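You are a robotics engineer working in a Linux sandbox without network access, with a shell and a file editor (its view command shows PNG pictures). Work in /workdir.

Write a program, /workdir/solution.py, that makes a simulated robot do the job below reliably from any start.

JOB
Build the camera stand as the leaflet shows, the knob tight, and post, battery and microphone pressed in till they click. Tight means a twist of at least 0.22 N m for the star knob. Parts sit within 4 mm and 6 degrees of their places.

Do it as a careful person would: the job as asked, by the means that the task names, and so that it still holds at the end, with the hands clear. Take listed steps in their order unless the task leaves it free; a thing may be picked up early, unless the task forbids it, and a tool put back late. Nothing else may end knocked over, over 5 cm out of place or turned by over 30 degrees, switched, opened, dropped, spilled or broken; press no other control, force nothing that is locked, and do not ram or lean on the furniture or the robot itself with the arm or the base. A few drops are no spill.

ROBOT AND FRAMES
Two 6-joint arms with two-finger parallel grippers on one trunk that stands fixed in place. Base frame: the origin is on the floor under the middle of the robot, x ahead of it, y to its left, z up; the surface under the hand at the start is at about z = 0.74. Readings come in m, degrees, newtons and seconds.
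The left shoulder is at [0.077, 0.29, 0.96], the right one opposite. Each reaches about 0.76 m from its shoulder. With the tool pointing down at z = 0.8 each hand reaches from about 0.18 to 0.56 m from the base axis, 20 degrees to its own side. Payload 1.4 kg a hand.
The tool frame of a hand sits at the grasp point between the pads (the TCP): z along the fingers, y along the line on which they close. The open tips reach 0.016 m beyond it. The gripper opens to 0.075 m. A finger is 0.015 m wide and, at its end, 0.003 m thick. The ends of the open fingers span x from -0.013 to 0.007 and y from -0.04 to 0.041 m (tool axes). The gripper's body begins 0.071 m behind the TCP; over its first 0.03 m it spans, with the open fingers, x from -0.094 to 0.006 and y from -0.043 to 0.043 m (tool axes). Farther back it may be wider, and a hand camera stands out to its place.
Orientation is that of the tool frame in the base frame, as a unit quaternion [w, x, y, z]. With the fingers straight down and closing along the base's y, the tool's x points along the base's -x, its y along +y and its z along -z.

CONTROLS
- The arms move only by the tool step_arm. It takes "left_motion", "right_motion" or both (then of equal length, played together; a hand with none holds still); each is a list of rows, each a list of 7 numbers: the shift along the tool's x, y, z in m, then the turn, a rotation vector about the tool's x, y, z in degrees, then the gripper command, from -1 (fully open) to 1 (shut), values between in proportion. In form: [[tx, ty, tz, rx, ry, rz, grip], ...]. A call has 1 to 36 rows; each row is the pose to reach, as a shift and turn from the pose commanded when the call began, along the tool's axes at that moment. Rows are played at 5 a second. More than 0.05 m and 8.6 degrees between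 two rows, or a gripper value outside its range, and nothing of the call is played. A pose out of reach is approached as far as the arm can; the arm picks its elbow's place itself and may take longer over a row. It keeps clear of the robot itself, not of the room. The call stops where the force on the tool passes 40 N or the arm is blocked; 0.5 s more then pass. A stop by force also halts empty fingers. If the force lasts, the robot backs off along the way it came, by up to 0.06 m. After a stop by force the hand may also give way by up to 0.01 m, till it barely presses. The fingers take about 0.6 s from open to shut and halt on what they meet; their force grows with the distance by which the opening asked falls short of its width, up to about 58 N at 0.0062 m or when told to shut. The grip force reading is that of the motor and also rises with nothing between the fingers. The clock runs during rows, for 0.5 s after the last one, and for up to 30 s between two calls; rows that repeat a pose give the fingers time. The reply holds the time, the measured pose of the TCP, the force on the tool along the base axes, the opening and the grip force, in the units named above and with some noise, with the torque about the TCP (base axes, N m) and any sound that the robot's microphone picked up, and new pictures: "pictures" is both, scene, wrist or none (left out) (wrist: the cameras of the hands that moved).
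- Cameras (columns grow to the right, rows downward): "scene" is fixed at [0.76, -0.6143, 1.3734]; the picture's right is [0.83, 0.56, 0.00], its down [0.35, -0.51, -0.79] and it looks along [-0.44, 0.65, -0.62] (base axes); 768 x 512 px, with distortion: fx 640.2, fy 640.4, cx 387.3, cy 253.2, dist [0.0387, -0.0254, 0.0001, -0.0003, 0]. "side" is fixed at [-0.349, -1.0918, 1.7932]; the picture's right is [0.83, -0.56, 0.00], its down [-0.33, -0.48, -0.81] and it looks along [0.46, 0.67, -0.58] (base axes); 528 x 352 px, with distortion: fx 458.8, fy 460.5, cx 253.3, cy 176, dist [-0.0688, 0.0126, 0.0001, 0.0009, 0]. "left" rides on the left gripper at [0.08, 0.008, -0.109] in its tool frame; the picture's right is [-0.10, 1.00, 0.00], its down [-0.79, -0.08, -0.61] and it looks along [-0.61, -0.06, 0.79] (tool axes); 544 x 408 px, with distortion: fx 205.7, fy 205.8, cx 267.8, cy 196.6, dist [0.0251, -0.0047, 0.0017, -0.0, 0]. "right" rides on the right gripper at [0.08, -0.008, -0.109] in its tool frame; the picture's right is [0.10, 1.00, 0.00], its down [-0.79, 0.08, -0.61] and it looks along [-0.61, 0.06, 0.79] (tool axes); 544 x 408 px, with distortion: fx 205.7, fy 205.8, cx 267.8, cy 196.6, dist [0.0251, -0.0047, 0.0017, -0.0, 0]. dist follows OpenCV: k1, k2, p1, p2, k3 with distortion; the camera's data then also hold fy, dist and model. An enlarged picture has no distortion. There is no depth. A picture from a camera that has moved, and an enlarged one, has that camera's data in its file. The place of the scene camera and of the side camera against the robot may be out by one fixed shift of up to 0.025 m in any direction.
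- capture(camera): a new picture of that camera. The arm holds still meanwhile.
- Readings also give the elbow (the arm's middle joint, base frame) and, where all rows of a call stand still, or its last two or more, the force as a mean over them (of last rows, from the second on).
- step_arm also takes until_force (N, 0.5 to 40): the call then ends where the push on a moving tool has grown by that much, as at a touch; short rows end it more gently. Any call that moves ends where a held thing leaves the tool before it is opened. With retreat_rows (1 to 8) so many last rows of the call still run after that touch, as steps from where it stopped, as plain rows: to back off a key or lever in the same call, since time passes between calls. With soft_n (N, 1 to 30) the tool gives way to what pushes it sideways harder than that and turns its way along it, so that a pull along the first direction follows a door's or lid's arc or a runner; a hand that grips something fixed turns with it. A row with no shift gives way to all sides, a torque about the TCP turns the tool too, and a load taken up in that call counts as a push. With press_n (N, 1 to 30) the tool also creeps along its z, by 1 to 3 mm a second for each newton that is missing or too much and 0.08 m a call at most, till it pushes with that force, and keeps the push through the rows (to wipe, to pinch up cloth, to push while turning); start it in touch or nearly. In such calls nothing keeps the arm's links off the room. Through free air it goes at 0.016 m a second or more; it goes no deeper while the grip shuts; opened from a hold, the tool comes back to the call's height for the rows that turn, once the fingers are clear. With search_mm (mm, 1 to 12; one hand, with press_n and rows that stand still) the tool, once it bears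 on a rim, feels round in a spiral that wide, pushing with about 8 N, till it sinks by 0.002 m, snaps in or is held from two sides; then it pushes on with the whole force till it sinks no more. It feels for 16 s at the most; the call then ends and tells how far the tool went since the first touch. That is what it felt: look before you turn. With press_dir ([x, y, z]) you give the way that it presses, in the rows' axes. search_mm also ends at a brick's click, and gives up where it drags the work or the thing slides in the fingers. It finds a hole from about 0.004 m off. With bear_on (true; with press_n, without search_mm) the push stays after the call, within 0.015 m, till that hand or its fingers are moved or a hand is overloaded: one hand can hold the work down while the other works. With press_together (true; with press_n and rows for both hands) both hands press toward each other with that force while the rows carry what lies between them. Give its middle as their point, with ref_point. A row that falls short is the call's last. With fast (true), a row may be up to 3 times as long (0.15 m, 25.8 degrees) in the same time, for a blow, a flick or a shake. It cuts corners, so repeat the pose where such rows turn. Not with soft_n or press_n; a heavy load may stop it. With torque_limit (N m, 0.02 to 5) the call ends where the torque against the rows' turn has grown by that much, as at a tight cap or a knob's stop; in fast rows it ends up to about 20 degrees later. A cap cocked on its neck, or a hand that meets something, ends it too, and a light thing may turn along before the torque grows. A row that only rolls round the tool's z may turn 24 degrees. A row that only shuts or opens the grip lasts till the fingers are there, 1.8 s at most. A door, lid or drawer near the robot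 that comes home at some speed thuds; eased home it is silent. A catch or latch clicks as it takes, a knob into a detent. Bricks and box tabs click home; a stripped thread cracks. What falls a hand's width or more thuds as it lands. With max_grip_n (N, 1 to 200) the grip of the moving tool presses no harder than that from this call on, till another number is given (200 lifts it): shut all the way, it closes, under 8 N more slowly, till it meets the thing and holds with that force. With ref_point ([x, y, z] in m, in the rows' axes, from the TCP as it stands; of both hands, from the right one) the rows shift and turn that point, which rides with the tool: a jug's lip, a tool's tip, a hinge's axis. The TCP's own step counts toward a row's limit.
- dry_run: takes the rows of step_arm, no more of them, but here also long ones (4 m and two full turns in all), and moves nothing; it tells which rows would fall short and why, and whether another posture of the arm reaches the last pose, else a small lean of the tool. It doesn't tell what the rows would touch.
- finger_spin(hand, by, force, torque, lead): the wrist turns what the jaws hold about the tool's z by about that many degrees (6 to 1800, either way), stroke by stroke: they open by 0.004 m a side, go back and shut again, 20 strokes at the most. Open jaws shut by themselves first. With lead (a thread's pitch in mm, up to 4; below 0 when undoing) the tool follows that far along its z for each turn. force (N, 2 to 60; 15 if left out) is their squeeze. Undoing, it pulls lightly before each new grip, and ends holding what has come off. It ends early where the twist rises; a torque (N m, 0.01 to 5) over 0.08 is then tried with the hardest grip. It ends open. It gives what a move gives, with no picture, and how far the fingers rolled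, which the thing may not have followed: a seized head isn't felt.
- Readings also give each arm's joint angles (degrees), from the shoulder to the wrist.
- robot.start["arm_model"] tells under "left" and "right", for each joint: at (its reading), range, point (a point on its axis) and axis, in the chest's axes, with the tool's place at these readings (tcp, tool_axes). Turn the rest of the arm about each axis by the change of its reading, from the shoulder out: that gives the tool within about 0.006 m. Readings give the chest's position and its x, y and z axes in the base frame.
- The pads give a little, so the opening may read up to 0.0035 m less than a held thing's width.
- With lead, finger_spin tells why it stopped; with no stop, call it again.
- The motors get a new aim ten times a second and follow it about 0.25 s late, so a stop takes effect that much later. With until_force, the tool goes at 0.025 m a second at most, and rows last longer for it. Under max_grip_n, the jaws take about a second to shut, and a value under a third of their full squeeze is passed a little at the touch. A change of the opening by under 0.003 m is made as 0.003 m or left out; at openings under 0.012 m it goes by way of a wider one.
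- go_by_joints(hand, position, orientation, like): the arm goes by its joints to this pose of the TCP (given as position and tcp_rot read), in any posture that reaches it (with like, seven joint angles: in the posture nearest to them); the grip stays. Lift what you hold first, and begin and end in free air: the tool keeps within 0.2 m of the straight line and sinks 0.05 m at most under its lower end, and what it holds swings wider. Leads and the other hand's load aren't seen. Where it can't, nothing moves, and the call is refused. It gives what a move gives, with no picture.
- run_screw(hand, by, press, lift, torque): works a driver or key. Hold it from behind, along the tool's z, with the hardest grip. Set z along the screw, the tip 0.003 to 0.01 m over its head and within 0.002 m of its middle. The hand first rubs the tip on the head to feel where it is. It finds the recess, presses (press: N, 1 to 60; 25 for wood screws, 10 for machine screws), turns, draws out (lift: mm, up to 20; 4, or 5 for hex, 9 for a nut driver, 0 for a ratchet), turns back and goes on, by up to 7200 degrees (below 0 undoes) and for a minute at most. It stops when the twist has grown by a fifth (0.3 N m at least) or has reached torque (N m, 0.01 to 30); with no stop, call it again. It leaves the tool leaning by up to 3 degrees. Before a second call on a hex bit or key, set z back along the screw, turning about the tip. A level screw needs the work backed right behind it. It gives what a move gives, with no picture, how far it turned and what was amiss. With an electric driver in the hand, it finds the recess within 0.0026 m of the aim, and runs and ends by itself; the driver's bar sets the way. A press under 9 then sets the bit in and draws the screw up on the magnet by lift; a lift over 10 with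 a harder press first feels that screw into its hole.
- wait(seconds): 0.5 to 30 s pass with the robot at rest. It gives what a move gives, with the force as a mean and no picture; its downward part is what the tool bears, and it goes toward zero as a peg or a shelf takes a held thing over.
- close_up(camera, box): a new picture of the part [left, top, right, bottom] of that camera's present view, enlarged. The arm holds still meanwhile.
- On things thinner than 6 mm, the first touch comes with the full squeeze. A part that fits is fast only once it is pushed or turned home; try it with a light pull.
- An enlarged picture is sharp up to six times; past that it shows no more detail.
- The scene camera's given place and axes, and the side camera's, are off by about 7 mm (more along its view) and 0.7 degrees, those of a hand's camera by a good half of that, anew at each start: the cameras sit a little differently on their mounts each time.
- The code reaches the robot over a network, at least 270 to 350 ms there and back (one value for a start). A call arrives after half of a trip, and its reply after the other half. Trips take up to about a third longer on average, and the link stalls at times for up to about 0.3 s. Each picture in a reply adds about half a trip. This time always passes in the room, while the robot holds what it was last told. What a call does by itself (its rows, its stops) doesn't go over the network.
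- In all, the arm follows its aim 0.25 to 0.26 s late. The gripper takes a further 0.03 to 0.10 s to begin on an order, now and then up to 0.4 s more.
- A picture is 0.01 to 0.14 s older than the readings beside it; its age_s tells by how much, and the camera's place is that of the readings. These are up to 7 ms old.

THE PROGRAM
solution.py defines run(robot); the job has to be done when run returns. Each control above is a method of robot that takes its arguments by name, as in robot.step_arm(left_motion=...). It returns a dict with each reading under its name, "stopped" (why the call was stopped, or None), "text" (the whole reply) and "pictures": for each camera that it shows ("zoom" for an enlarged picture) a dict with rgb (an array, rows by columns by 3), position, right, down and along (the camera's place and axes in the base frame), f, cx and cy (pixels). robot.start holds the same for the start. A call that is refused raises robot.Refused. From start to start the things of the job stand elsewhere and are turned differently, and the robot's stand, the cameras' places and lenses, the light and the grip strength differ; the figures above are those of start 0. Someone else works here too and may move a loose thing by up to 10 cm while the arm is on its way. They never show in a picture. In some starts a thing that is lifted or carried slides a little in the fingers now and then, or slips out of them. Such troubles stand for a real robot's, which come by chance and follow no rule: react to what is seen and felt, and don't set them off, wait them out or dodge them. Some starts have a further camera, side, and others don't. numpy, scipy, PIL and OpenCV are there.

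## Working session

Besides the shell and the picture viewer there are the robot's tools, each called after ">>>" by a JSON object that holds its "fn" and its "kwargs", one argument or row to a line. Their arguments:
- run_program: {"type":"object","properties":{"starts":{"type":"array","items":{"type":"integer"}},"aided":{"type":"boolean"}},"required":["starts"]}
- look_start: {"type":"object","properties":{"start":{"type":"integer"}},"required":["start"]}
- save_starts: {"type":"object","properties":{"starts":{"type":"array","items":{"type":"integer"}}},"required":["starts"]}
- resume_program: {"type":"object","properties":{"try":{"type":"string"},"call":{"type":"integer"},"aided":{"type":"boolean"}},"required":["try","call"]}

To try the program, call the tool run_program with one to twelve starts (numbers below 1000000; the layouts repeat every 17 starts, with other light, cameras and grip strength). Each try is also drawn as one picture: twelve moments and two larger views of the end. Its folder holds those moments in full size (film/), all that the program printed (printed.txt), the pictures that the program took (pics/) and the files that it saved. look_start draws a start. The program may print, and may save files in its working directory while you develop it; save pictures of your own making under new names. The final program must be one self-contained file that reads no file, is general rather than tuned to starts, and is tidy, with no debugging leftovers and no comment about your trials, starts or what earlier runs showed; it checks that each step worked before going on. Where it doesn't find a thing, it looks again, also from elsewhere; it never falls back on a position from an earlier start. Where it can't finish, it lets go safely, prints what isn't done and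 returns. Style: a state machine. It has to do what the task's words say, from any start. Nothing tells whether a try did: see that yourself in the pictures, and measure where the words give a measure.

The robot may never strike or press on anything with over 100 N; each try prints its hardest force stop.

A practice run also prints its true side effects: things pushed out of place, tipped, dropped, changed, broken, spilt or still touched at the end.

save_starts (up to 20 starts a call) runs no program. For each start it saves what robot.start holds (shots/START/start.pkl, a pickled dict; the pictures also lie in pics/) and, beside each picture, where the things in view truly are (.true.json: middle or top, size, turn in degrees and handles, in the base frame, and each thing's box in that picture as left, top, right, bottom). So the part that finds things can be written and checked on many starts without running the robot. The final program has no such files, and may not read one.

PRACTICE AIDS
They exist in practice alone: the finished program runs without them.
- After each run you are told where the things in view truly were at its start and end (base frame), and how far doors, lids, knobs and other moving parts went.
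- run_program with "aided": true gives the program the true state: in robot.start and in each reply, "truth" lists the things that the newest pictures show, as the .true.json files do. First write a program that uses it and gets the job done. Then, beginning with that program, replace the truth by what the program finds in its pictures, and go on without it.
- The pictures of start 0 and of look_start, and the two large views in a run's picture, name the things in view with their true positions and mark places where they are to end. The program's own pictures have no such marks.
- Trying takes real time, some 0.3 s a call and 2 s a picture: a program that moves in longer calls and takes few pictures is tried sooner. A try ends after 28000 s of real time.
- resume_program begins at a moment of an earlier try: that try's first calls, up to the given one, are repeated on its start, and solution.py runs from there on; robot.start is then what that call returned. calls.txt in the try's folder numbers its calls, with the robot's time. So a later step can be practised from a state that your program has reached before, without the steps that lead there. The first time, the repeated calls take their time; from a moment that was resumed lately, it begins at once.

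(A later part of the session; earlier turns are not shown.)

```bash
cd /workdir/dev/src; cat g_plan.py
```

```text
# ---------------------------------------------------------------- planning

PERCHES = {side: [joints_for(side, downward((x, -y * s, z), heading * DEG * s, tilt * DEG)) for x, y, z, heading, tilt in (
    (0.29, 0.25, 1.03, 15, 30), (0.27, 0.22, 1.15, 15, 42), (0.27, 0.32, 1.04, 12, 28), (0.28, 0.33, 1.18, 0, 48))]
    for side, s in SIDE.items()}
SPARE_OPENING, BACK_OFF, LIFT, HOVER = 15 * MM, 40 * MM, 14 * MM, 9 * MM
REGRASP_COST, TIGHT = 3.0, 0.36
GRIP_DEPTHS = ((3 * MM, 0.0), (8 * MM, 0.15), (11.5 * MM, 0.45), (14.5 * MM, 1.0))


def other(side):
    return "left" if side == "right" else "right"


def finger_points(opening):
    """Balls that fill both fingers, in the tool's frame."""
    one = FINGER_BALLS + [0, opening / 2, 0, 0]
    return np.vstack([one, one * [1, -1, 1, 1]])


def placed_balls(T, balls):
    return np.c_[apply(T, balls[:, :3]), balls[:, 3]]


def link_balls(joints):
    """Balls along the forearm and the wrist."""
    forearm = joints[2] + np.linspace(0, 1, 8)[:, None] * (joints[3] - joints[2])
    link = unit(joints[4] - joints[3])
    outward = unit(np.cross(link, np.cross(joints[2] - joints[1], joints[3] - joints[2])))
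    return np.c_[np.vstack([forearm, (joints[3] + joints[4]) / 2, joints[4] + 0.05 * outward]), np.full(10, 0.036)]


def arm_balls(belief, side, q):
    """Balls that roughly fill an arm with open fingers."""
    T, joints, _ = chain(side, q + belief.joint_error(side, q))
    mounting = belief.mounting(side)
    hand = placed_balls(mounting @ T, np.vstack([HAND_BALLS, finger_points(FULL_OPENING)[::9]]))
    return np.vstack([hand, link_balls(apply(mounting, joints))])


def gap_between(a, b):
    return (np.linalg.norm(a[:, None, :3] - b[:, :3], axis=2) - a[:, 3:] - b[:, 3]).min()


def route_length(side, a, b):
    A, B = tool_pose(side, a), tool_pose(side, b)
    return norm(A[:3, 3] - B[:3, 3]) + 0.12 * norm(b - a)


class Ground:
    """The part of the table that is known to be free of other things: where the kit lay, and what was seen bare."""

    def __init__(self):
        self.corners, self.bare = np.zeros((0, 2)), np.zeros(Overhead.GRID.shape[:2], np.uint8)
        self.note_parts([])

    def cells(self, points):
        cells = np.round((points[:, :2] - Overhead.GRID[0, 0, :2]) / Overhead.CELL).astype(np.int32)
        return np.clip(cells, 0, np.array(self.bare.shape[::-1], np.int32) - 1)

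    def note_parts(self, footprints):
        for points in footprints:
            outline = cv2.convexHull(self.cells(points))
            cv2.fillConvexPoly(self.bare, outline, 1)
            cv2.polylines(self.bare, [outline], True, 1, 9)
        self.corners = np.vstack([self.corners] + [points[:, :2] for points in footprints])
        self.near_edge, far = self.corners[:, 0].min(initial=0.4), self.corners[:, 0].max(initial=0.45)
        before_robot = [(x, y) for x in (0.0, min(0.5, far - 0.14)) for y in (-0.38, 0.38)]
        self.fence = ConvexHull(np.vstack([self.corners, before_robot])).equations
        self.left_limit = max(0.42, self.corners[:, 1].max(initial=0) + 0.08)

    def carries(self, points):
        u, v = self.cells(points).T
        return (points[:, 0].min() > self.near_edge and (points[:, :2] @ self.fence[:, :2].T + self.fence[:, 2]).max() < 0
                and self.bare[v, u].mean() > 0.95)


class Room:
    """What one arm, with whatever it holds, has to keep clear of.

    Beyond the ground that the kit was laid out on, the arm stays above a slope, for other things stand there.
    """

    def __init__(self, belief, ground, side, seated=(), mate=None):
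        self.side, self.mounting = side, belief.mounting(side)
        self.error = belief.joint_error(side, belief.joints[side])
        self.poses = {name: belief.where(name) for name in PARTS if name in belief and belief.root(name) != side}
        for name in seated:
            self.poses[name] = self.seat(name)
        self.things = {name: (PARTS[name].shape, inv(T), apply(T, PARTS[name].shape.middle))
                       for name, T in self.poses.items()}
        self.mate = arm_balls(belief, other(side), belief.joints[other(side)] if mate is None else mate)
        self.fence, self.wall = ground.fence, ground.left_limit

    def seat(self, name):
        return self.poses[PARTS[name].host] @ PARTS[name].seat

    def joints(self, T):
        return joints_for(self.side, inv(self.mounting) @ T) - self.error

    def tool(self, q):
        return self.mounting @ tool_pose(self.side, q + self.error)

    def strain(self, T):
        """How awkward these tool poses are; infinite out of reach."""
        q = self.joints(T)
        room, tilt = joint_room(q), np.arccos(np.clip(-T[..., 2, 2], -1, 1))
        cost = (0.35 * (tilt / (30 * DEG)) ** 2 + (np.maximum(14 * DEG - room, 0) / (12 * DEG)) ** 2
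                + 0.15 * (q[..., 5] / (90 * DEG)) ** 2 + (np.maximum(q[..., 0] - 50 * DEG, 0) / (11 * DEG)) ** 2)
        return np.where(room > 2 * DEG, cost, np.inf)

    def gap_to_things(self, balls, skip=()):
        gap = 0.05
        for name, (shape, back, middle) in self.things.items():
            near = np.linalg.norm(balls[:, :3] - middle, axis=1) - balls[:, 3] < shape.radius + gap
            if name not in skip and near.any():
                gap = min(gap, (shape.distance(apply(back, balls[near, :3])) - balls[near, 3]).min())
        return gap

    def gaps(self, q, opening, load=None, skip=()):
        """The free space round the arm and its load (points in the tool's frame): to things, and to the table."""
        T, joints, _ = chain(self.side, q + self.error)
        T, joints = self.mounting @ T, apply(self.mounting, joints)
        hand = np.vstack([finger_points(opening), HAND_BALLS + [0, 0, 0, 3 * MM]]
                         + ([] if load is None else [np.c_[load, np.zeros(len(load))]]))
        hand = placed_balls(T, hand)
        balls = np.vstack([hand, link_balls(joints)])
        x, y, z, radius = balls.T
        beyond = (balls[:, :2] @ self.fence[:, :2].T + self.fence[:, 2]).max(1)
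        slope = (0.04 + 0.45 * (z - TABLE) - radius - beyond).min()
        trunk = np.minimum(np.maximum(hand[:, 0] - 0.16, hand[:, 2] - 0.92),
                           np.hypot(hand[:, 0] - 0.05, hand[:, 1]) - 0.06) - hand[:, 3]
        mate = gap_between(np.vstack([balls[radius > 8 * MM], balls[::7]]), self.mate)
        self.why = dict(slope=slope - .02, wall=self.wall - (y + radius).max(), trunk=trunk.min(), mate=mate - .015, table=(z - radius).min() - TABLE, **{n: self.gap_to_things(balls, [m for m in self.things if m != n]) for n in self.things if n not in skip}) if TRACE.get('why') else None  #dev
        bounds = min(slope - 0.02, self.wall - (y + radius).max(), trunk.min(), mate - 0.015)
        return min(self.gap_to_things(balls, skip), bounds + 0.03 if bounds > 0 else bounds), (z - radius).min() - TABLE

    def close_quarters(self, name, tool, opening, rise):
        """The drawback of taking or leaving a part with this tool pose; infinite if something is in the way."""
        worst = 0.0
        for T in (tool, shift(z=rise) @ tool, tool @ shift(z=-BACK_OFF / 2), tool @ shift(z=-BACK_OFF),
                  shift(z=rise / 2) @ tool)[:4 + (rise > 2 * LIFT)]:
            q = self.joints(T)
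            self.why = dict(reach=-1)  #dev
            if joint_room(q) < 1.5 * DEG:
                return np.inf
            things, table = self.gaps(q, opening, None, [name])
            if things < 1.0 * MM or table < 0.0:
                return np.inf
            worst = max(worst, 0.8 * (1 - things / (7 * MM)), 0.3 * (1 - table / (3 * MM)))
        return worst

    def way_out(self, T, opening):
        """The tool pose backed off along the fingers till the hand is in the clear, as far as it reaches."""
        best = T
        for back in np.arange(0.02, 0.141, 0.01):
            q = self.joints(T @ shift(z=-back))
            things, table = self.gaps(q, opening) if joint_room(q) > 1.5 * DEG else (0, 0)
            if things < MM:
                break
            best = T @ shift(z=-back)
            if back > BACK_OFF and things > 0.025 and table > 0.045:
                break
        return best

    def route(self, start, goal, opening, load=None, ease=1.0, effort=60):
        """Postures that lead from one to another, or None; ease scales the room to spare.

        Trees of paths grow from both ends till they meet, and the path is then cut short.
        """
        side = self.side
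        ends = [(self.tool(q), *self.gaps(q, opening, load)) for q in (start, goal)]

        def roomy(q):
            T, (things, table) = self.tool(q), self.gaps(q, opening, load)
            away = [norm(T[:3, 3] - E[:3, 3]) + 0.03 * angle_of(inv(E) @ T) for E, _, _ in ends]
            return (things >= min([0.025 * ease] + [gap - 1.5 * MM + 0.15 * ease * max(d - 0.03, 0)
                                                    for (_, gap, _), d in zip(ends, away)])
                    and table >= min([0.09 * ease] + [gap - 1.5 * MM + 0.35 * ease * d
                                                      for (_, _, gap), d in zip(ends, away)]))

        def toward(a, b):
            """The last posture with room on the straight way from a to b."""
            count, last = int(route_length(side, a, b) / 0.016) + 1, a
            for k in range(1, count + 1):
                if not roomy(a + (b - a) * k / count):
                    return last
                last = a + (b - a) * k / count
            return b

        def extend(tree, target):
            path = min(tree, key=lambda p: norm((p[-1] - target) * [3, 3, 2.5, 1.2, 1, 0.6]))
            q = toward(path[-1], target)
            if q is not path[-1]:
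                tree.append(path + [q])
            return tree[-1] if q is not path[-1] else None

        self.last_route = ends, 0  #dev
        if toward(start, goal) is goal:
            return [goal]
        trees = [[[start]], [[goal]]]
        for k, target in enumerate(self.detours([end[0] for end in ends], effort)):
            grown = extend(trees[k % 2], target)
            met = grown and extend(trees[1 - k % 2], grown[-1])
            if met and met[-1] is grown[-1]:
                path = grown + met[-2::-1] if k % 2 == 0 else met + grown[-2::-1]
                path = [a + (b - a) * share for a, b in zip(path, path[1:]) for share in (0, 1 / 3, 2 / 3)] + [goal]
                self.last_route = ends, k  #dev
                short, at = [], 0
                while at < len(path) - 1:
                    at = next(j for j in range(len(path) - 1, at, -1)
                              if j == at + 1 or toward(path[at], path[j]) is path[j])
                    short.append(path[at])
                return short
        return None

    def detours(self, ends, count):
        """Postures to try as waypoints, for the two ends by turns: above and behind them first, then at random."""
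        dice = np.random.default_rng(count)
        steps = [(0.09, 0.02, 0), (0, 0, 0.08), (0.14, 0.07, 0), (0.22, 0.14, 0), (0.03, 0.08, 0), (0.28, 0.2, 0)]
        for k in range(count):
            T = ends[k % 2]
            inward = unit((shoulder(self.side) - T[:3, 3]) * [1, 1, 0])
            for attempt in range(30):
                if k // 2 < len(steps):
                    up, near, back = np.array(steps[k // 2]) * 0.85 ** attempt
                    S = shift(*(up * Z + near * inward)) @ T @ shift(z=-back)
                else:
                    size = dice.choice([0.025, 0.06, 0.12])
                    S = blend(T, ends[1 - k % 2], dice.uniform() * (size > 0.1))
                    S = shift(*dice.normal(size * 0.7 * Z, size)) @ S @ pose(rot(dice.normal(0, 3 * size, 3)))
                q = self.joints(S)
                if joint_room(q) > 2 * DEG:
                    yield q
                    break
            else:
                yield PERCHES[self.side][0]

    def viewpoints(self, target, opening, turned=0.0):
        """Postures from which the hand's camera sees a point well, the best first."""
        heading = np.arctan2(*(target - shoulder(self.side))[1::-1])
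        sight, poses, costs = np.array([-0.3, 0, 0.954]), [], []
        for turn, tilt, distance in product(np.radians([-70, -35, 0, 35, 70]), np.radians([-12, 3, 18, 33, 48]),
                                            (0.24, 0.31, 0.39, 0.47)):
            T = downward(target, heading + turn, tilt)
            poses.append(T @ shift(*-(SIDE_MOUNTS[self.side][:3, 3] + distance * sight)))
            costs.append(7 * distance + 0.8 * tilt + 1.2 * abs(turn - turned))
        poses = np.array(poses)
        costs = np.array(costs) + self.strain(poses)
        for k in np.argsort(costs)[:np.isfinite(costs).sum()]:
            q = self.joints(poses[k])
            things, table = self.gaps(q, opening)
            if things > 0.03 and table > 0.1:
                yield q


class Grasps:
    """All the ways to hold a part: tool poses in its frame, with the width between the pads and a drawback."""

    def __init__(self, part):
        found = []
        for (place, line, width, cost), sign, (depth, drawback) in product(
                part.grips, (-1, 1), GRIP_DEPTHS):
            y = sign * line
            balls = np.vstack([finger_points(width + 2 * MM), HAND_BALLS + [0, 0, 0, 2 * MM]])
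            for pitch in np.arange(48) * 7.5 * DEG:
                z = rot(y * pitch) @ -Z
                x = np.cross(y, z)
                G = pose(np.array([x, y, z]).T, place - depth * z + (12 * MM - depth) / 3 * x)
                if (any((rest @ S @ G)[2, 2] < -0.2 for rest in part.rests for S in part.likenesses[:8])
                        and (part.shape.distance(apply(G, balls[:, :3])) > balls[:, 3] - MM).all()):
                    found += [np.r_[(S @ G).ravel(), width, cost + drawback] for S in part.likenesses]
        found = np.array(found)
        found = found[np.unique(np.round(found[:, :16], 4) + 0.0, axis=0, return_index=True)[1]]
        self.poses, self.widths, self.costs = found[:, :16].reshape(-1, 4, 4), found[:, 16], found[:, 17]
        self.steepest = 0.6 if len(part.turns) > 12 else 0.2

    def suit(self, T):
        """Which of them come from above and keep the fingers off the table, for the part at this pose."""
        tools = T @ self.poses
        tips = np.array([(7, 0, 15, 1), (-5, 0, 15, 1), (-17, 0, 0, 1)]) * [MM, MM, MM, 1]
        slope = np.abs(tools[:, 2, 1])
        lowest = (tools[:, 2] @ tips.T).min(1) - slope * (self.widths / 2 + 5 * MM)
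        return (tools[:, 2, 2] < -0.2) & (slope < self.steepest) & (lowest > TABLE + 0.8 * MM)


class Plan:
    """One carry of a part: by which hand, how held, and where to (a likeness of its seat, or a spot on the table).

    A small part may be taken askew by a turn about the upright; it comes round as the fingers close.
    """

    def __init__(self, side, grasp, width, skew=0.0, likeness=None, spot=None):
        self.side, self.grasp, self.width, self.skew = side, grasp, width, skew
        self.likeness, self.spot = likeness, spot

    def pick(self, here):
        return askew(here @ self.grasp, self.skew)

    def opening(self, here):
        return opening_for(self.width, here @ self.grasp, self.skew)


def askew(tools, skew):
    turned = tools.copy()
    turned[..., :3, :3] = rz(skew) @ tools[..., :3, :3]
    return turned


def opening_for(width, tool, skew=0.0):
    """How wide to come at a part; less so where one finger is nearer to the table than the other."""
    spare = SPARE_OPENING if abs(tool[2, 1]) < 0.2 else SPARE_OPENING / 2
    return min(width / np.cos(skew) + spare + 0.02 * abs(np.tan(skew)), FULL_OPENING)


class Planner:
    """Chooses hands and grasps, with stops on the table where one grasp cannot serve from pick to seat."""

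    def __init__(self, belief):
        self.belief = belief
        self.ground, self.grasps, self.banned = Ground(), {}, []

    def room(self, side, seated=(), alone=False):
        """The room for an arm; alone, the other arm is taken to be as far out of the way as it goes."""
        return Room(self.belief, self.ground, side, seated, PERCHES[other(side)][-1] if alone else None)

    def lift_for(self, name):
        """How far a part has to rise to come free of what it stands in."""
        parent = self.belief.parent[name]
        return LIFT + (0 if parent is None or parent in SIDE else 26 * MM if parent == "block" else PARTS[name].clear)

    def spots(self, name, rest, rooms):
        """Poses on free, known table for a part in this resting pose, each with a drawback for close neighbours."""
        part = PARTS[name]
        skin = apply(rest, part.skin[::len(part.skin) // 40 + 1])
        period = 2 * np.pi / (len(part.turns) if abs(rest[2, 2]) > 0.9 else 1)
        places = [np.array([x, y, TABLE]) for x in np.arange(0.25, 0.6, 0.03) for y in np.arange(-0.33, 0.34, 0.035)]
        places = [p for p in places if self.ground.carries(p + 0.025 * np.array([X, -X, Y, -Y]))]
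        tries = [pose(rz(yaw), place) for place in places for yaw in np.arange(0, period - 0.01, 15 * DEG)]
        found = []
        for k in np.random.default_rng(0).permutation(len(tries)):
            points = apply(tries[k], skin)
            if self.ground.carries(points):
                gap = min(room.gap_to_things(np.c_[points, np.zeros(len(points))], [name]) for room in rooms)
                if gap > 0.012:
                    found.append((tries[k] @ rest, max(0.0, 1 - gap / 0.04)))
            if len(found) == 260:
                break
        return found

    def plan(self, name, width=None, seated=(), early=False):
        """The next carry of a part that lies somewhere or is held (by this width); None if there is no way.

        With `seated`, it plans as if those parts were mounted. With `early` as well, the part is first
        taken to a spot now, from where it can be mounted then.
        """
        if name not in self.grasps:
            self.grasps[name] = Grasps(PARTS[name])
        search, rests = Search(self, name, width, seated, early), list(PARTS[name].rests)
        for _ in range(6):
            best = search.best()
            while rests and (best is None or (best[0] > REGRASP_COST + 2 and not search.spots)):
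                search.add_spots(rests.pop(0))
                best = search.best()
            if best is None or (seated and not early) or self.passable(name, best[1]):
                break
            trace("no route for", name, best[1].side, round(float(best[0]), 2))  #dev
            search.discourage(best[1])
            best = None
        trace("plan", name, len(seated), early, best and (best[1].side, round(float(best[0]), 2), best[1].width, (best[1].grasp[:3, 3] * 1e3).round().tolist(), "skew", round(best[1].skew / DEG), "tilt", round(np.degrees(np.arccos(-(search.here @ best[1].grasp)[2, 2]))), None if best[1].spot is None else best[1].spot[:2, 3].round(2).tolist()))  #dev

    def stations(self, name, plan, room):
        """The tool's poses on a carry: before the pick, after the lift, above the goal, and at the goal."""
        here = self.belief.where(name)
        pick = plan.pick(here)
        goal = (room.seat(name) @ plan.likeness if plan.spot is None else plan.spot) @ plan.grasp
        above = shift(z=PARTS[name].clear + HOVER if plan.spot is None else LIFT) @ goal
        if self.belief.parent[name] in SIDE:
            return pick, pick, above, goal
        return room.way_out(pick, plan.opening(here)), shift(z=self.lift_for(name)) @ pick, above, goal

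    def passable(self, name, plan):
        """Whether there are ways to the part and with it to its goal."""
        room = self.room(plan.side, (), True)
        before, lifted, above, _ = room.joints(np.array(self.stations(name, plan, room)))
        if self.belief.parent[name] not in SIDE:
            opening = plan.opening(self.belief.where(name))
            if room.route(PERCHES[plan.side][0], before, opening, None, TIGHT, 120) is None:
                trace("  no way there", why_ends(room, opening))  #dev
                return False
            del room.things[name]
        load = apply(inv(plan.grasp), PARTS[name].skin)
        way = room.route(lifted, above, plan.width, load, TIGHT, 120)
        trace("  carry", way is not None, why_ends(room, plan.width, load))  #dev
        return way is not None


class Search:
    """The cheapest chain of carries. Costs start from reach alone; close quarters are checked on the best chain only."""

    def __init__(self, planner, name, width, seated, early):
        belief, part, grasps = planner.belief, PARTS[name], planner.grasps[name]
        self.planner, self.name, self.early, self.here = planner, name, early, belief.where(name)
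        self.later = {side: planner.room(side, seated, True) for side in SIDE}
        self.now = {side: planner.room(side, (), True) for side in SIDE} if early else self.later
        self.holder = belief.parent[name] if belief.parent[name] in SIDE else None
        pickable = grasps.suit(self.here) & (self.holder is None)
        useful = np.flatnonzero(np.any([pickable] + [grasps.suit(shift(z=TABLE) @ rest) for rest in part.rests], 0))
        self.sides, self.useful = np.repeat(list(SIDE), len(useful)), np.tile(useful, 2)
        self.poses, self.widths, self.costs = (a[self.useful] for a in (grasps.poses, grasps.widths, grasps.costs))
        pickable = pickable[self.useful]
        if self.holder:
            self.poses = np.concatenate([self.poses, [belief.between(name, self.holder)[0]]])
            self.sides, self.widths, self.costs, pickable = map(
                np.append, (self.sides, self.widths, self.costs, pickable), (self.holder, width, 0, False))
        small = part.shape.radius < 0.06 and belief.parent[name] is None
        self.skews = np.radians([0, -20, 20, -35, 35][:5 if small and len(part.turns) > 12 else 3 if small else 1])
        self.goals = self.later["left"].seat(name) @ np.array(part.goals)
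        self.picking = np.full((len(self.poses), len(self.skews)), np.inf)
        self.seating = np.full((len(self.poses), len(self.goals)), np.inf)
        for side, room in self.later.items():
            mine = (self.sides == side) & pickable
            tools = self.here @ self.poses[mine]
            costs = self.costs[mine] + 4 * np.maximum(np.abs(tools[:, 2, 1]) - 0.1, 0)
            for tool in (T for banned, hand, T in planner.banned if (banned, hand) == (name, side)):
                costs = costs + 2.5 * (np.abs(tools - tool).max((1, 2)) < 0.2)
            for j, skew in enumerate(self.skews):
                self.picking[mine, j] = 0.6 * room.strain(askew(tools, skew)) + costs + 4 * abs(skew)
            mine = (self.sides == side) & (self.costs < 3)
            tools = self.goals @ self.poses[mine, None]
            self.seating[mine] = 0.8 * (room.strain(tools) + room.strain(shift(z=part.clear + HOVER) @ tools))
        self.spots, self.resting, self.checked = [], np.zeros((len(self.poses), 0), np.float32), set()
        if self.holder:
            self.picking[-1, 0] = 0.0
            self.checked.add(("pick", len(self.poses) - 1, 0))

    def add_spots(self, rest):
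        spots = self.planner.spots(self.name, rest, {self.now["left"], self.later["left"]})
        suits = self.planner.grasps[self.name].suit(shift(z=TABLE) @ rest)[self.useful]
        suits &= np.abs((rest @ self.poses)[:len(suits), 2, 1]) < 0.55
        if self.holder:
            suits = np.append(suits, (rest @ self.poses[-1])[2, 2] < -0.2)
        resting = np.full((len(self.poses), len(spots)), np.inf, np.float32)
        for side, room in self.later.items():
            mine = (self.sides == side) & suits
            sloping = 4 * np.maximum(np.abs((rest @ self.poses[mine])[:, 2, 1]) - 0.1, 0)
            for j, (T, drawback) in enumerate(spots):
                resting[mine, j] = 0.6 * room.strain(T @ self.poses[mine]) + drawback / 2 + sloping
        self.spots += [T for T, _ in spots]
        self.resting = np.hstack([self.resting, resting])

    def discourage(self, plan):
        """Makes the grasps like that of a plan dearer, or (for a part in the hand) its goal."""
        if not self.holder:
            alike = np.abs(self.poses - plan.grasp)[:, :3, :3].max((1, 2)) < 0.3
            self.picking[alike & (self.sides == plan.side)] += 1.5
        elif plan.spot is None:
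            self.seating[-1, np.argmin(self.seating[-1])] += 4
        else:
            self.resting[-1, [norm(T[:3, 3] - plan.spot[:3, 3]) < 0.06 for T in self.spots]] += 4

    def check(self, table, key, rooms, tool, rise, skew=0.0):
        """Adds the cost of close quarters to an entry, once; True if that changed little."""
        if key in self.checked:
            return True
        self.checked.add(key)
        side, width = self.sides[key[1]], self.widths[key[1]]
        opening, tool = opening_for(width, tool, skew), askew(tool, skew)
        added = max(room[side].close_quarters(self.name, tool, opening, rise) for room in rooms)
        table[key[1:]] += added
        return added < 0.05

    def best(self):
        """The cost of the cheapest chain and its first carry."""
        part, lift = PARTS[self.name], self.planner.lift_for(self.name)
        live = np.flatnonzero(np.isfinite(self.resting).any(1))
        for _ in range(1500):
            picking, direct = self.picking.min(1), self.seating.min(1)
            onward, stopping, from_spot = direct, [np.full(len(direct), np.inf)], []
            while len(live) and len(from_spot) < 3 and not (from_spot and np.isfinite(picking + onward).any()):
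                totals = self.resting[live] + (self.costs + onward)[live, None].astype(np.float32)
                from_spot.append((totals.min(0), live[totals.argmin(0)]))
                stopping.append(stopping[0].copy())
                stopping[-1][live] = (self.resting[live] + from_spot[-1][0]).min(1) + REGRASP_COST
                onward = np.minimum(direct, stopping[-1])
            costs = picking + (stopping[-1] if self.early else onward)
            k = first = int(np.argmin(costs))
            if not np.isfinite(costs[k]):
                return None
            s = int(np.argmin(self.picking[k]))
            sound = self.check(self.picking, ("pick", k, s), [self.now], self.here @ self.poses[k], lift, self.skews[s])
            stops, level = [], len(from_spot)
            while stopping[level][k] < direct[k] or (self.early and not stops):
                level -= 1
                j = int(np.argmin(self.resting[k] + from_spot[level][0]))
                stops.append(self.spots[j])
                for k in (k, from_spot[level][1][j]):
                    sound &= self.check(self.resting, ("rest", k, j), [self.now, self.later][:1 + self.early],
                                        self.spots[j] @ self.poses[k], LIFT)
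            g = int(np.argmin(self.seating[k]))
            sound &= self.check(self.seating, ("seat", k, g), [self.later], self.goals[g] @ self.poses[k], part.clear + HOVER)
            if sound:
                return costs[first], Plan(str(self.sides[first]), self.poses[first], self.widths[first], self.skews[s],
                                          *((None, stops[0]) if stops else (part.goals[g], None)))
        return None
```

```bash
cd /workdir/dev/src; cat i_job.py; cat ../build.py ../p1.py ../base.py ../ed.py
```

```text
# ----------------------------------------------------------------- the job

class Builder:
    """The state machine: each state does one thing, checks that it worked, and returns the next state."""

    def __init__(self, robot):
        self.belief = Belief()
        self.hands = Hands(robot, self.belief)
        self.sight = Sight(robot, self.belief, self.hands.openings)
        self.planner = Planner(self.belief, self.hands.openings)
        self.robot, self.mounted, self.name, self.plan = robot, [], None, None
        self.fixed = [camera for camera in self.sight.frames if camera not in SIDE]

    def run(self):
        state = self.survey
        while state:
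            TRACE["state"] = state.__name__  #dev
            trace("==", state.__name__, self.name)  #dev
            state = state()

    # ---- helpers

    def travel(self, side, goal, load=None, pace=0.9):
        room, hands = self.planner.room(side), self.hands
        path = room.route(self.belief.joints[side], goal, hands.openings[side], load)
        if path is None:
            raise Mishap("no free way")
        hands.move(side, path, pace)

    def park(self, side):
        goal = joints_for(side, PARKED[side])
        if norm(goal - self.belief.joints[side]) > 5 * DEG:
            self.travel(side, goal)

    def load(self):
        return apply(self.belief.value[self.name], PARTS[self.name].skin)

    def seat(self, name, likeness=np.eye(4)):
        return self.belief.where(PARTS[name].host) @ PARTS[name].seat @ likeness

    def tool_for(self, T):
        """The tool's pose that puts the held part at T."""
        return T @ inv(self.belief.value[self.name])

    def misplacement(self):
        """The held part's twist from its seat, in the seat's axes."""
        return untwist(inv(self.seat(self.name)) @ self.belief.where(self.name) @ inv(self.plan.likeness))

    def neighbours(self, name, count=2):
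        here = apply(self.belief.where(name), PARTS[name].shape.middle)
        others = [n for n in self.sight.known() if n != name and self.belief.root(n) not in SIDE]
        return sorted(others, key=lambda n: norm(apply(self.belief.where(n), PARTS[n].shape.middle) - here))[:count]

    # ---- finding the parts

    def survey(self):
        sight, pictures = self.sight, self.robot.start["pictures"]
        views = {camera: sight.develop(camera, picture, True) for camera, picture in pictures.items()}
        for side in SIDE:
            sight.calibrate(views[side])
        self.gather(views, ["plate", "block"])
        for side in SIDE:
            self.hands.move(side, [joints_for(side, PARKED[side])], 0.9)
        views = {camera: sight.overview(camera) for camera in sight.frames}
        for side in SIDE:
            sight.calibrate(views[side])
        self.gather(views, list(PARTS))
        self.planner.ground.note_parts([sight.corners(name) for name in sight.known()])
        for view in views.values():
            flat = Overhead(view, self.belief.where(view.frame), sight.blockers(view.frame))
            self.planner.ground.bare |= flat.layer(0, TABLE_TINT)[0, flat.RIM:-flat.RIM, flat.RIM:-flat.RIM] > 0.6
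        trace_truth(self.belief)  #dev
        return self.next_step

    def gather(self, views, names):
        sight = self.sight
        for name in names:
            for camera in ("scene", "left", "right", "side"):
                if camera in views and name not in self.belief:
                    if name == "post":
                        found = "block" in self.belief and self.find_post(camera)
                    else:
                        found = sight.seek(views[camera], name, PARTS[name].rests[:1])
                    if found and name in ("plate", "block"):
                        for view in views.values():
                            sight.follow(view, name)

    def find_post(self, camera):
        """Seeks the post in its block, whose two ends look much alike."""
        belief, sight = self.belief, self.sight
        for _ in range(2):
            belief.put("post", "block", POST_IN_BLOCK, spread(1.5, 1.5, 1, 1.5, 1.5, 4))
            if sight.look(camera, ["post"], widen=0)["post"]:
                return True
            belief.forget("post")
            belief.relabel("block", pose(rz(np.pi)))
        return False

    # ---- the steps

    def next_step(self):
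        left = [name for name in STEPS if name not in self.mounted]
        if not left:
            return None
        self.name = left[0]
        return self.choose

    def choose(self):
        self.plan = self.planner.plan(self.name)
        self.park(other(self.plan.side))
        self.plan = self.planner.plan(self.name)
        return self.approach

    def approach(self):
        name, plan, side, hands = self.name, self.plan, self.plan.side, self.hands
        opening = plan.opening(self.belief.where(name))
        room = self.planner.room(side)
        hands.set_opening(side, opening)
        self.travel(side, room.joints(room.way_out(plan.pick(self.belief.where(name)), opening)))
        self.sight.overview(side)
        for back in (22 * MM, 0.0):
            self.sight.look(side, [name], border=0.03)
            self.sight.look("scene", [name])
            hands.line(side, plan.pick(self.belief.where(name)) @ shift(z=-back))
        for _ in range(3):
            self.sight.look(side, [name])
            goal = plan.pick(self.belief.where(name))
            miss = untwist(inv(goal) @ self.belief.where(side))
            trace("pick miss", miss[:3] * 1e3, miss[3:] / DEG)  #dev
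            if norm(miss[:3]) < 1.5 * MM and norm(miss[3:]) < 2 * DEG:
                break
            hands.line(side, goal)
        return self.grasp

    def grasp(self):
        name, plan, side, belief = self.name, self.plan, self.plan.side, self.belief
        miss = untwist(inv(belief.where(side)) @ plan.pick(belief.where(name)))
        rise = self.planner.lift_for(name)
        self.hands.set_opening(side, 0)
        trace("grasped", self.hands.openings[side], plan.width)  #dev
        held = twist(miss * [1, 0, 1, 0, 1, 0]) @ inv(plan.grasp)
        A = adjoint(inv(held))
        belief.put(name, side, held, A @ spread(1.5, 0.4, 1.5, 1, 2.5, 1.5) @ A.T)
        self.hands.masses[side] = PARTS[name].mass
        self.hands.line(side, shift(z=rise) @ belief.where(side))
        self.sight.look(side, [name])
        self.sight.look("scene", [name])
        return self.carry

    def carry(self):
        name, side, part = self.name, self.plan.side, PARTS[self.name]
        self.plan = plan = self.planner.plan(name, self.plan.width)
        if plan.spot is not None:
            self.travel(side, self.hands.joints(side, self.tool_for(shift(z=LIFT) @ plan.spot)), self.load(), 0.6)
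            return self.set_down
        above = self.seat(name, shift(z=part.clear + HOVER) @ plan.likeness)
        self.travel(side, self.hands.joints(side, self.tool_for(above)), self.load(), 0.6)
        return self.insert

    def set_down(self):
        name, side = self.name, self.plan.side
        self.sight.overview(side)
        self.sight.look(side, [name])
        self.sight.look("scene", [name])
        self.hands.line(side, self.tool_for(shift(z=-2 * MM) @ self.plan.spot), 0.1, free=False)
        self.let_go(None)
        self.sight.look(side, [name])
        return self.choose

    def let_go(self, parent):
        name, side, hands, belief = self.name, self.plan.side, self.hands, self.belief
        hands.masses[side] = 0.0
        hands.push(side, np.zeros(3))
        belief.attach(name, parent)
        belief.loosen(name, spread(0.7, 0.7, 0.7, 1.5, 1.5, 1.5))
        opening = opening_for(self.plan.width, belief.where(side))
        hands.set_opening(side, opening)
        hands.line(side, self.planner.room(side).way_out(belief.where(side), opening), 0.4)

    def inspect(self, wide=False):
        """Looks at the held part and its host from all sides."""
        name, side, part = self.name, self.plan.side, PARTS[self.name]
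        mouth = apply(self.seat(name), [part.tight * Z])
        points = apply(self.belief.where(name), part.shape.corners)
        points = np.vstack([mouth, points if wide else points[np.linalg.norm(points - mouth, axis=1) < 0.045]])
        for camera in (side, "scene", other(side)):
            self.sight.look(camera, [name, part.host], points, 0.035 if wide else 0.02)
        miss = self.misplacement()
        sigma = np.sqrt(np.diag(self.belief.doubt(part.host, name)[1]))  #dev
        trace("misplaced", miss[:3] * 1e3, miss[3:] / DEG, "sigma", sigma[:3] * 1e3, sigma[3:] / DEG)  #dev
        return miss

    def lower_to(self, height, **options):
        goal = self.seat(self.name, shift(z=height) @ self.plan.likeness)
        self.hands.line(self.plan.side, self.tool_for(goal), 0.08, dwell=3, **options)
        miss = self.misplacement()
        trace("lowered", round(height * 1e3, 1), miss[:3] * 1e3, miss[3:] / DEG, self.hands.forces[self.plan.side])  #dev
        return miss

    def insert(self):
        name, side, part = self.name, self.plan.side, PARTS[self.name]
        self.sight.overview(side)
        self.inspect(True)
        self.lower_to(part.clear + 6 * MM)
        self.inspect(True)
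        for attempt in range(4):
            for height in (4.5, 3.5, 3, 2.5, 2, 2):
                miss = self.lower_to(part.tight + height * MM)
                if height in (4.5, 3):
                    miss = self.inspect()
                if height <= 3 and norm(miss[:2]) < 0.35 * MM:
                    break
            depth = min(part.tight, 8 * MM)
            miss = self.lower_to(part.tight - depth, free=False)
            miss = self.inspect()
            if miss[2] < part.tight - 2.5 * MM:
                return self.slide_home
        return None

    def slide_home(self):
        name, side, part = self.name, self.plan.side, PARTS[self.name]
        self.lower_to(-3 * MM, free=False)
        self.inspect()
        for force in (5, 10, 15, 20, 25, 30) if part.clicks else (4,):
            self.hands.push(side, -force * Z, self.belief.where(name)[:3, 3])
            trace("push", force, self.misplacement()[:3] * 1e3, self.hands.forces[side])  #dev
            if "click" in self.hands.heard:
                break
        self.inspect()
        if name == "knob":
            return self.tighten
        return self.release

    def tighten(self):
        return self.release

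    def release(self):
        name, side, part = self.name, self.plan.side, PARTS[self.name]
        self.belief.relabel(name, inv(self.plan.likeness))
        self.let_go(part.host)
        for camera in (side, "scene"):
            self.sight.look(camera, [name, part.host])
        miss = untwist(inv(part.seat) @ self.belief.value[name])
        trace("seated", name, miss[:3] * 1e3, miss[3:] / DEG)  #dev
        trace_truth(self.belief)  #dev
        self.mounted.append(name)
        return self.next_step


def run(robot):
    Builder(robot).run()
"""build.py dev|final : writes /workdir/solution.py"""
import glob,sys,re
files=sorted(glob.glob('/workdir/dev/src/[a-z]*.py'));text=''.join(open(f).read() for f in files)
if sys.argv[1]=='dev':
    text=open('/workdir/dev/src/_dev.py').read().replace('    try: run(robot)','    try: real_run(robot)')+text.replace('def run(robot):','def real_run(robot):')+'\ndef run(robot): dev_run(robot,%s)\n'%(','.join(sys.argv[2:]) or 'True')
    text="import os\nfor k in ('OMP_NUM_THREADS','OPENBLAS_NUM_THREADS'): os.environ[k]='1'\n"+text
else:
    text=''.join(l for l in text.splitlines(True) if not l.rstrip().endswith('#dev'))
compile(text,'solution.py','exec');open('/workdir/solution.py','w').write(text);print(len(text.splitlines()),'lines')
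from base import *
def world(s):
    st,tr=shot(s);b=Belief()
    for h in SIDE: b.add_arm(h,PERCHES[h][0])
    for s2 in range(s%17,51,17):
      tr=shot(s2)[1]
      for n in PARTS:
        W=true_pose(tr,n)
        if W is None or n in b: continue
        if n=='microphone':
            t=[t for t in tr if t['name']=='microphone'][0];R=PARTS[n].rests[0];ax=R[:3,2]
            W=pose(rz(MICS[s%17]*DEG-np.arctan2(ax[1],ax[0])),(0,0,TABLE))@R;W[:2,3]+=(np.array(t['centre'])-apply(W,(0,0,0.049)))[:2]
        b.put(n,None,W,spread(1,1,1,1,1,1))
    P=Planner(b);P.ground.note_parts([apply(b.where(n),PARTS[n].shape.corners) for n in PARTS]);P.ground.bare[:]=1;b.attach('post','block');return b,P
MICS=dict(zip([0,1,2,3,9,10,11,12,13,14,15,16],[-132,-163,-69,-89,-157,5,10,-53,-19,16,-100,-23]))
for l in open('/workdir/dev/mics.txt'):
    import re;MICS[int(l.split()[0])]=int(re.search(r', (-?\d+)\)',l).group(1)) if ')' in l else 0
def dbg(rm,tag,op,load=None):
    TRACE['why']=1;o=[]
    for T,a,t in rm.last_route[0]:
        rm.gaps(rm.joints(T),op,load);k=sorted(rm.why,key=rm.why.get)[:2];o.append(f'{(T[:3,3]*1e3).round()} '+' '.join(f'{x} {rm.why[x]*1e3:.0f}' for x in k))
    print('   ',tag,rm.side,rm.last_route[1],*o);TRACE['why']=0
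def both(rm,a,b,op,load=None):
    global tight
    r=rm.route(a,b,op,load)
    if r is None: tight+=1;r=rm.route(a,b,op,load,TIGHT,500)
    return r
tight=0
def carry(b,P,n,p):
    tl=lambda T:round(np.degrees(np.arccos(-T[2,2])))
    rm=P.room(p.side,(),True);A=p.pick(b.where(n));op=p.opening(b.where(n));W=p.spot if p.spot is not None else rm.seat(n)@p.likeness;B=W@p.grasp
    line=f' {p.side[0].upper()}{tl(A)}>{tl(B)}'+('s' if p.spot is not None else '')+('k' if p.skew else '')
    r1=both(rm,b.joints[p.side],rm.joints(rm.way_out(A,op)),op)
    if not r1: dbg(rm,'r1',op)
    up=P.lift_for(n);rm.things.pop(n);load=apply(inv(p.grasp),PARTS[n].skin)
    r2=both(rm,rm.joints(shift(z=up)@A),rm.joints(shift(z=LIFT if p.spot is not None else PARTS[n].clear+HOVER)@B),p.width,load)
    if not r2: dbg(rm,'r2',p.width,load)
    b.put(n,None,W,spread(1,1,1,1,1,1));rm=P.room(p.side,(),True);op=opening_for(p.width,B);r3=both(rm,rm.joints(rm.way_out(B,op)),b.joints[p.side],op)
    if not r3: dbg(rm,'r3',op)
    return line+('' if r1 and r2 and r3 and max(map(len,(r1,r2,r3)))<4 else '('+''.join('X' if r is None else str(len(r)) for r in (r1,r2,r3))+')')
if __name__=='__main__':
  G={}
  for s in map(int,sys.argv[1].split(',')):
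    b,P=world(s);P.grasps=G;line=f'{s}';t=time.time()
    if len(sys.argv)>2: TRACE['file']=sys.stdout
    for i,n in enumerate(STEPS):
        if i and P.plan(n,seated=STEPS[:i]) is None:
            p=P.plan(n,seated=STEPS[:i],early=True);line+=f' early {n[:4]}'+(carry(b,P,n,p) if p else ' NONE')
    line+=' %.0fs'%(time.time()-t);t=time.time()
    for n in STEPS:
        line+=f' |{n[:2]}'
        for _ in range(4):
            p=P.plan(n)
            if p is None: line+=' NONE';break
            line+=carry(b,P,n,p)
            if p.spot is None: break
        b.put(n,None,P.room('left').seat(n),spread(1,1,1,1,1,1))
    print(line,'tight',tight,'%.0fs'%(time.time()-t),flush=True)
import sys,glob,pickle,time,os
for f in sorted(glob.glob('/workdir/dev/src/*.py')): exec(compile(open(f).read(),f,'exec'))
np.set_printoptions(precision=2,suppress=True,linewidth=200)
sys.path.insert(0,'/workdir');from tile import tile
def true_pose(truth,n):
    t=[t for t in truth if t['name']==TRUE[n][0]]
    if not t: return None
    return pose(rz(t[0]['yaw']*DEG),t[0]['centre'])@shift(*-np.array(TRUE[n][1])*MM)
def overlay(view,m,T,gamma=0.7,im=None):
    if im is None: im=np.ascontiguousarray((255*(view.rgb/255.)**gamma).astype(np.uint8))
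    _,px,n,o=m.samples(T,3000)
    for p,k in zip(px,o): cv2.circle(im,tuple(np.round(p*16).astype(int)),14,(0,255,0) if k else (0,255,255),-1,cv2.LINE_AA,4)
    return im
def mount0(h):
    s=SIDE[h];R=np.array([[0.097*s,0.9953,0],[-0.7871,0.0767*s,-0.612],[-0.6091,0.0594*s,0.7909]]).T;u,_,v=np.linalg.svd(R);return pose(u@v,[0.08,-0.008*s,-0.109])
def plot(x,y,w=300,h=200,label=''):
    im=np.full((h,w,3),255,np.uint8);x=np.array(x,float);y=np.array(y,float)
    u=10+(x-x.min())/(np.ptp(x)+1e-9)*(w-20);v=h-14-(y-y.min())/(np.ptp(y)+1e-9)*(h-34)
    P=np.c_[u,v].round().astype(np.int32);cv2.polylines(im,[P],False,(120,120,255),1,cv2.LINE_AA)
    for p in P: cv2.circle(im,tuple(map(int,p)),2,(0,0,0),-1)
    cv2.putText(im,f'{label} y {y.min():.2f}..{y.max():.2f} x {np.ptp(x):.2f}',(25,12),0,.4,(200,0,0),1,cv2.LINE_AA);cv2.rectangle(im,(0,0),(w-1,h-1),(0,0,0))
    return im
import json
def shot(s):
    st=pickle.load(open(f'/workdir/shots/{s}/start.pkl','rb'));tr={}
    for f in glob.glob(f'/workdir/shots/{s}/pics/*.true.json'):
        for t in json.load(open(f))['things']: tr[t['name']]=t
    return st,list(tr.values())
def sub(f,*pairs):
    p='/workdir/dev/src/'+f;s=open(p).read()
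    for a,b in zip(pairs[::2],pairs[1::2]):
        assert s.count(a)==1,(f,s.count(a),a[:80]);s=s.replace(a,b)
    open(p,'w').write(s)
def between(f,a,b,new):
    p='/workdir/dev/src/'+f;s=open(p).read();assert s.count(a)==1,(f,s.count(a),a);i=s.index(a);j=s.index(b,i) if b else len(s)
    open(p,'w').write(s[:i]+new+s[j:])
```

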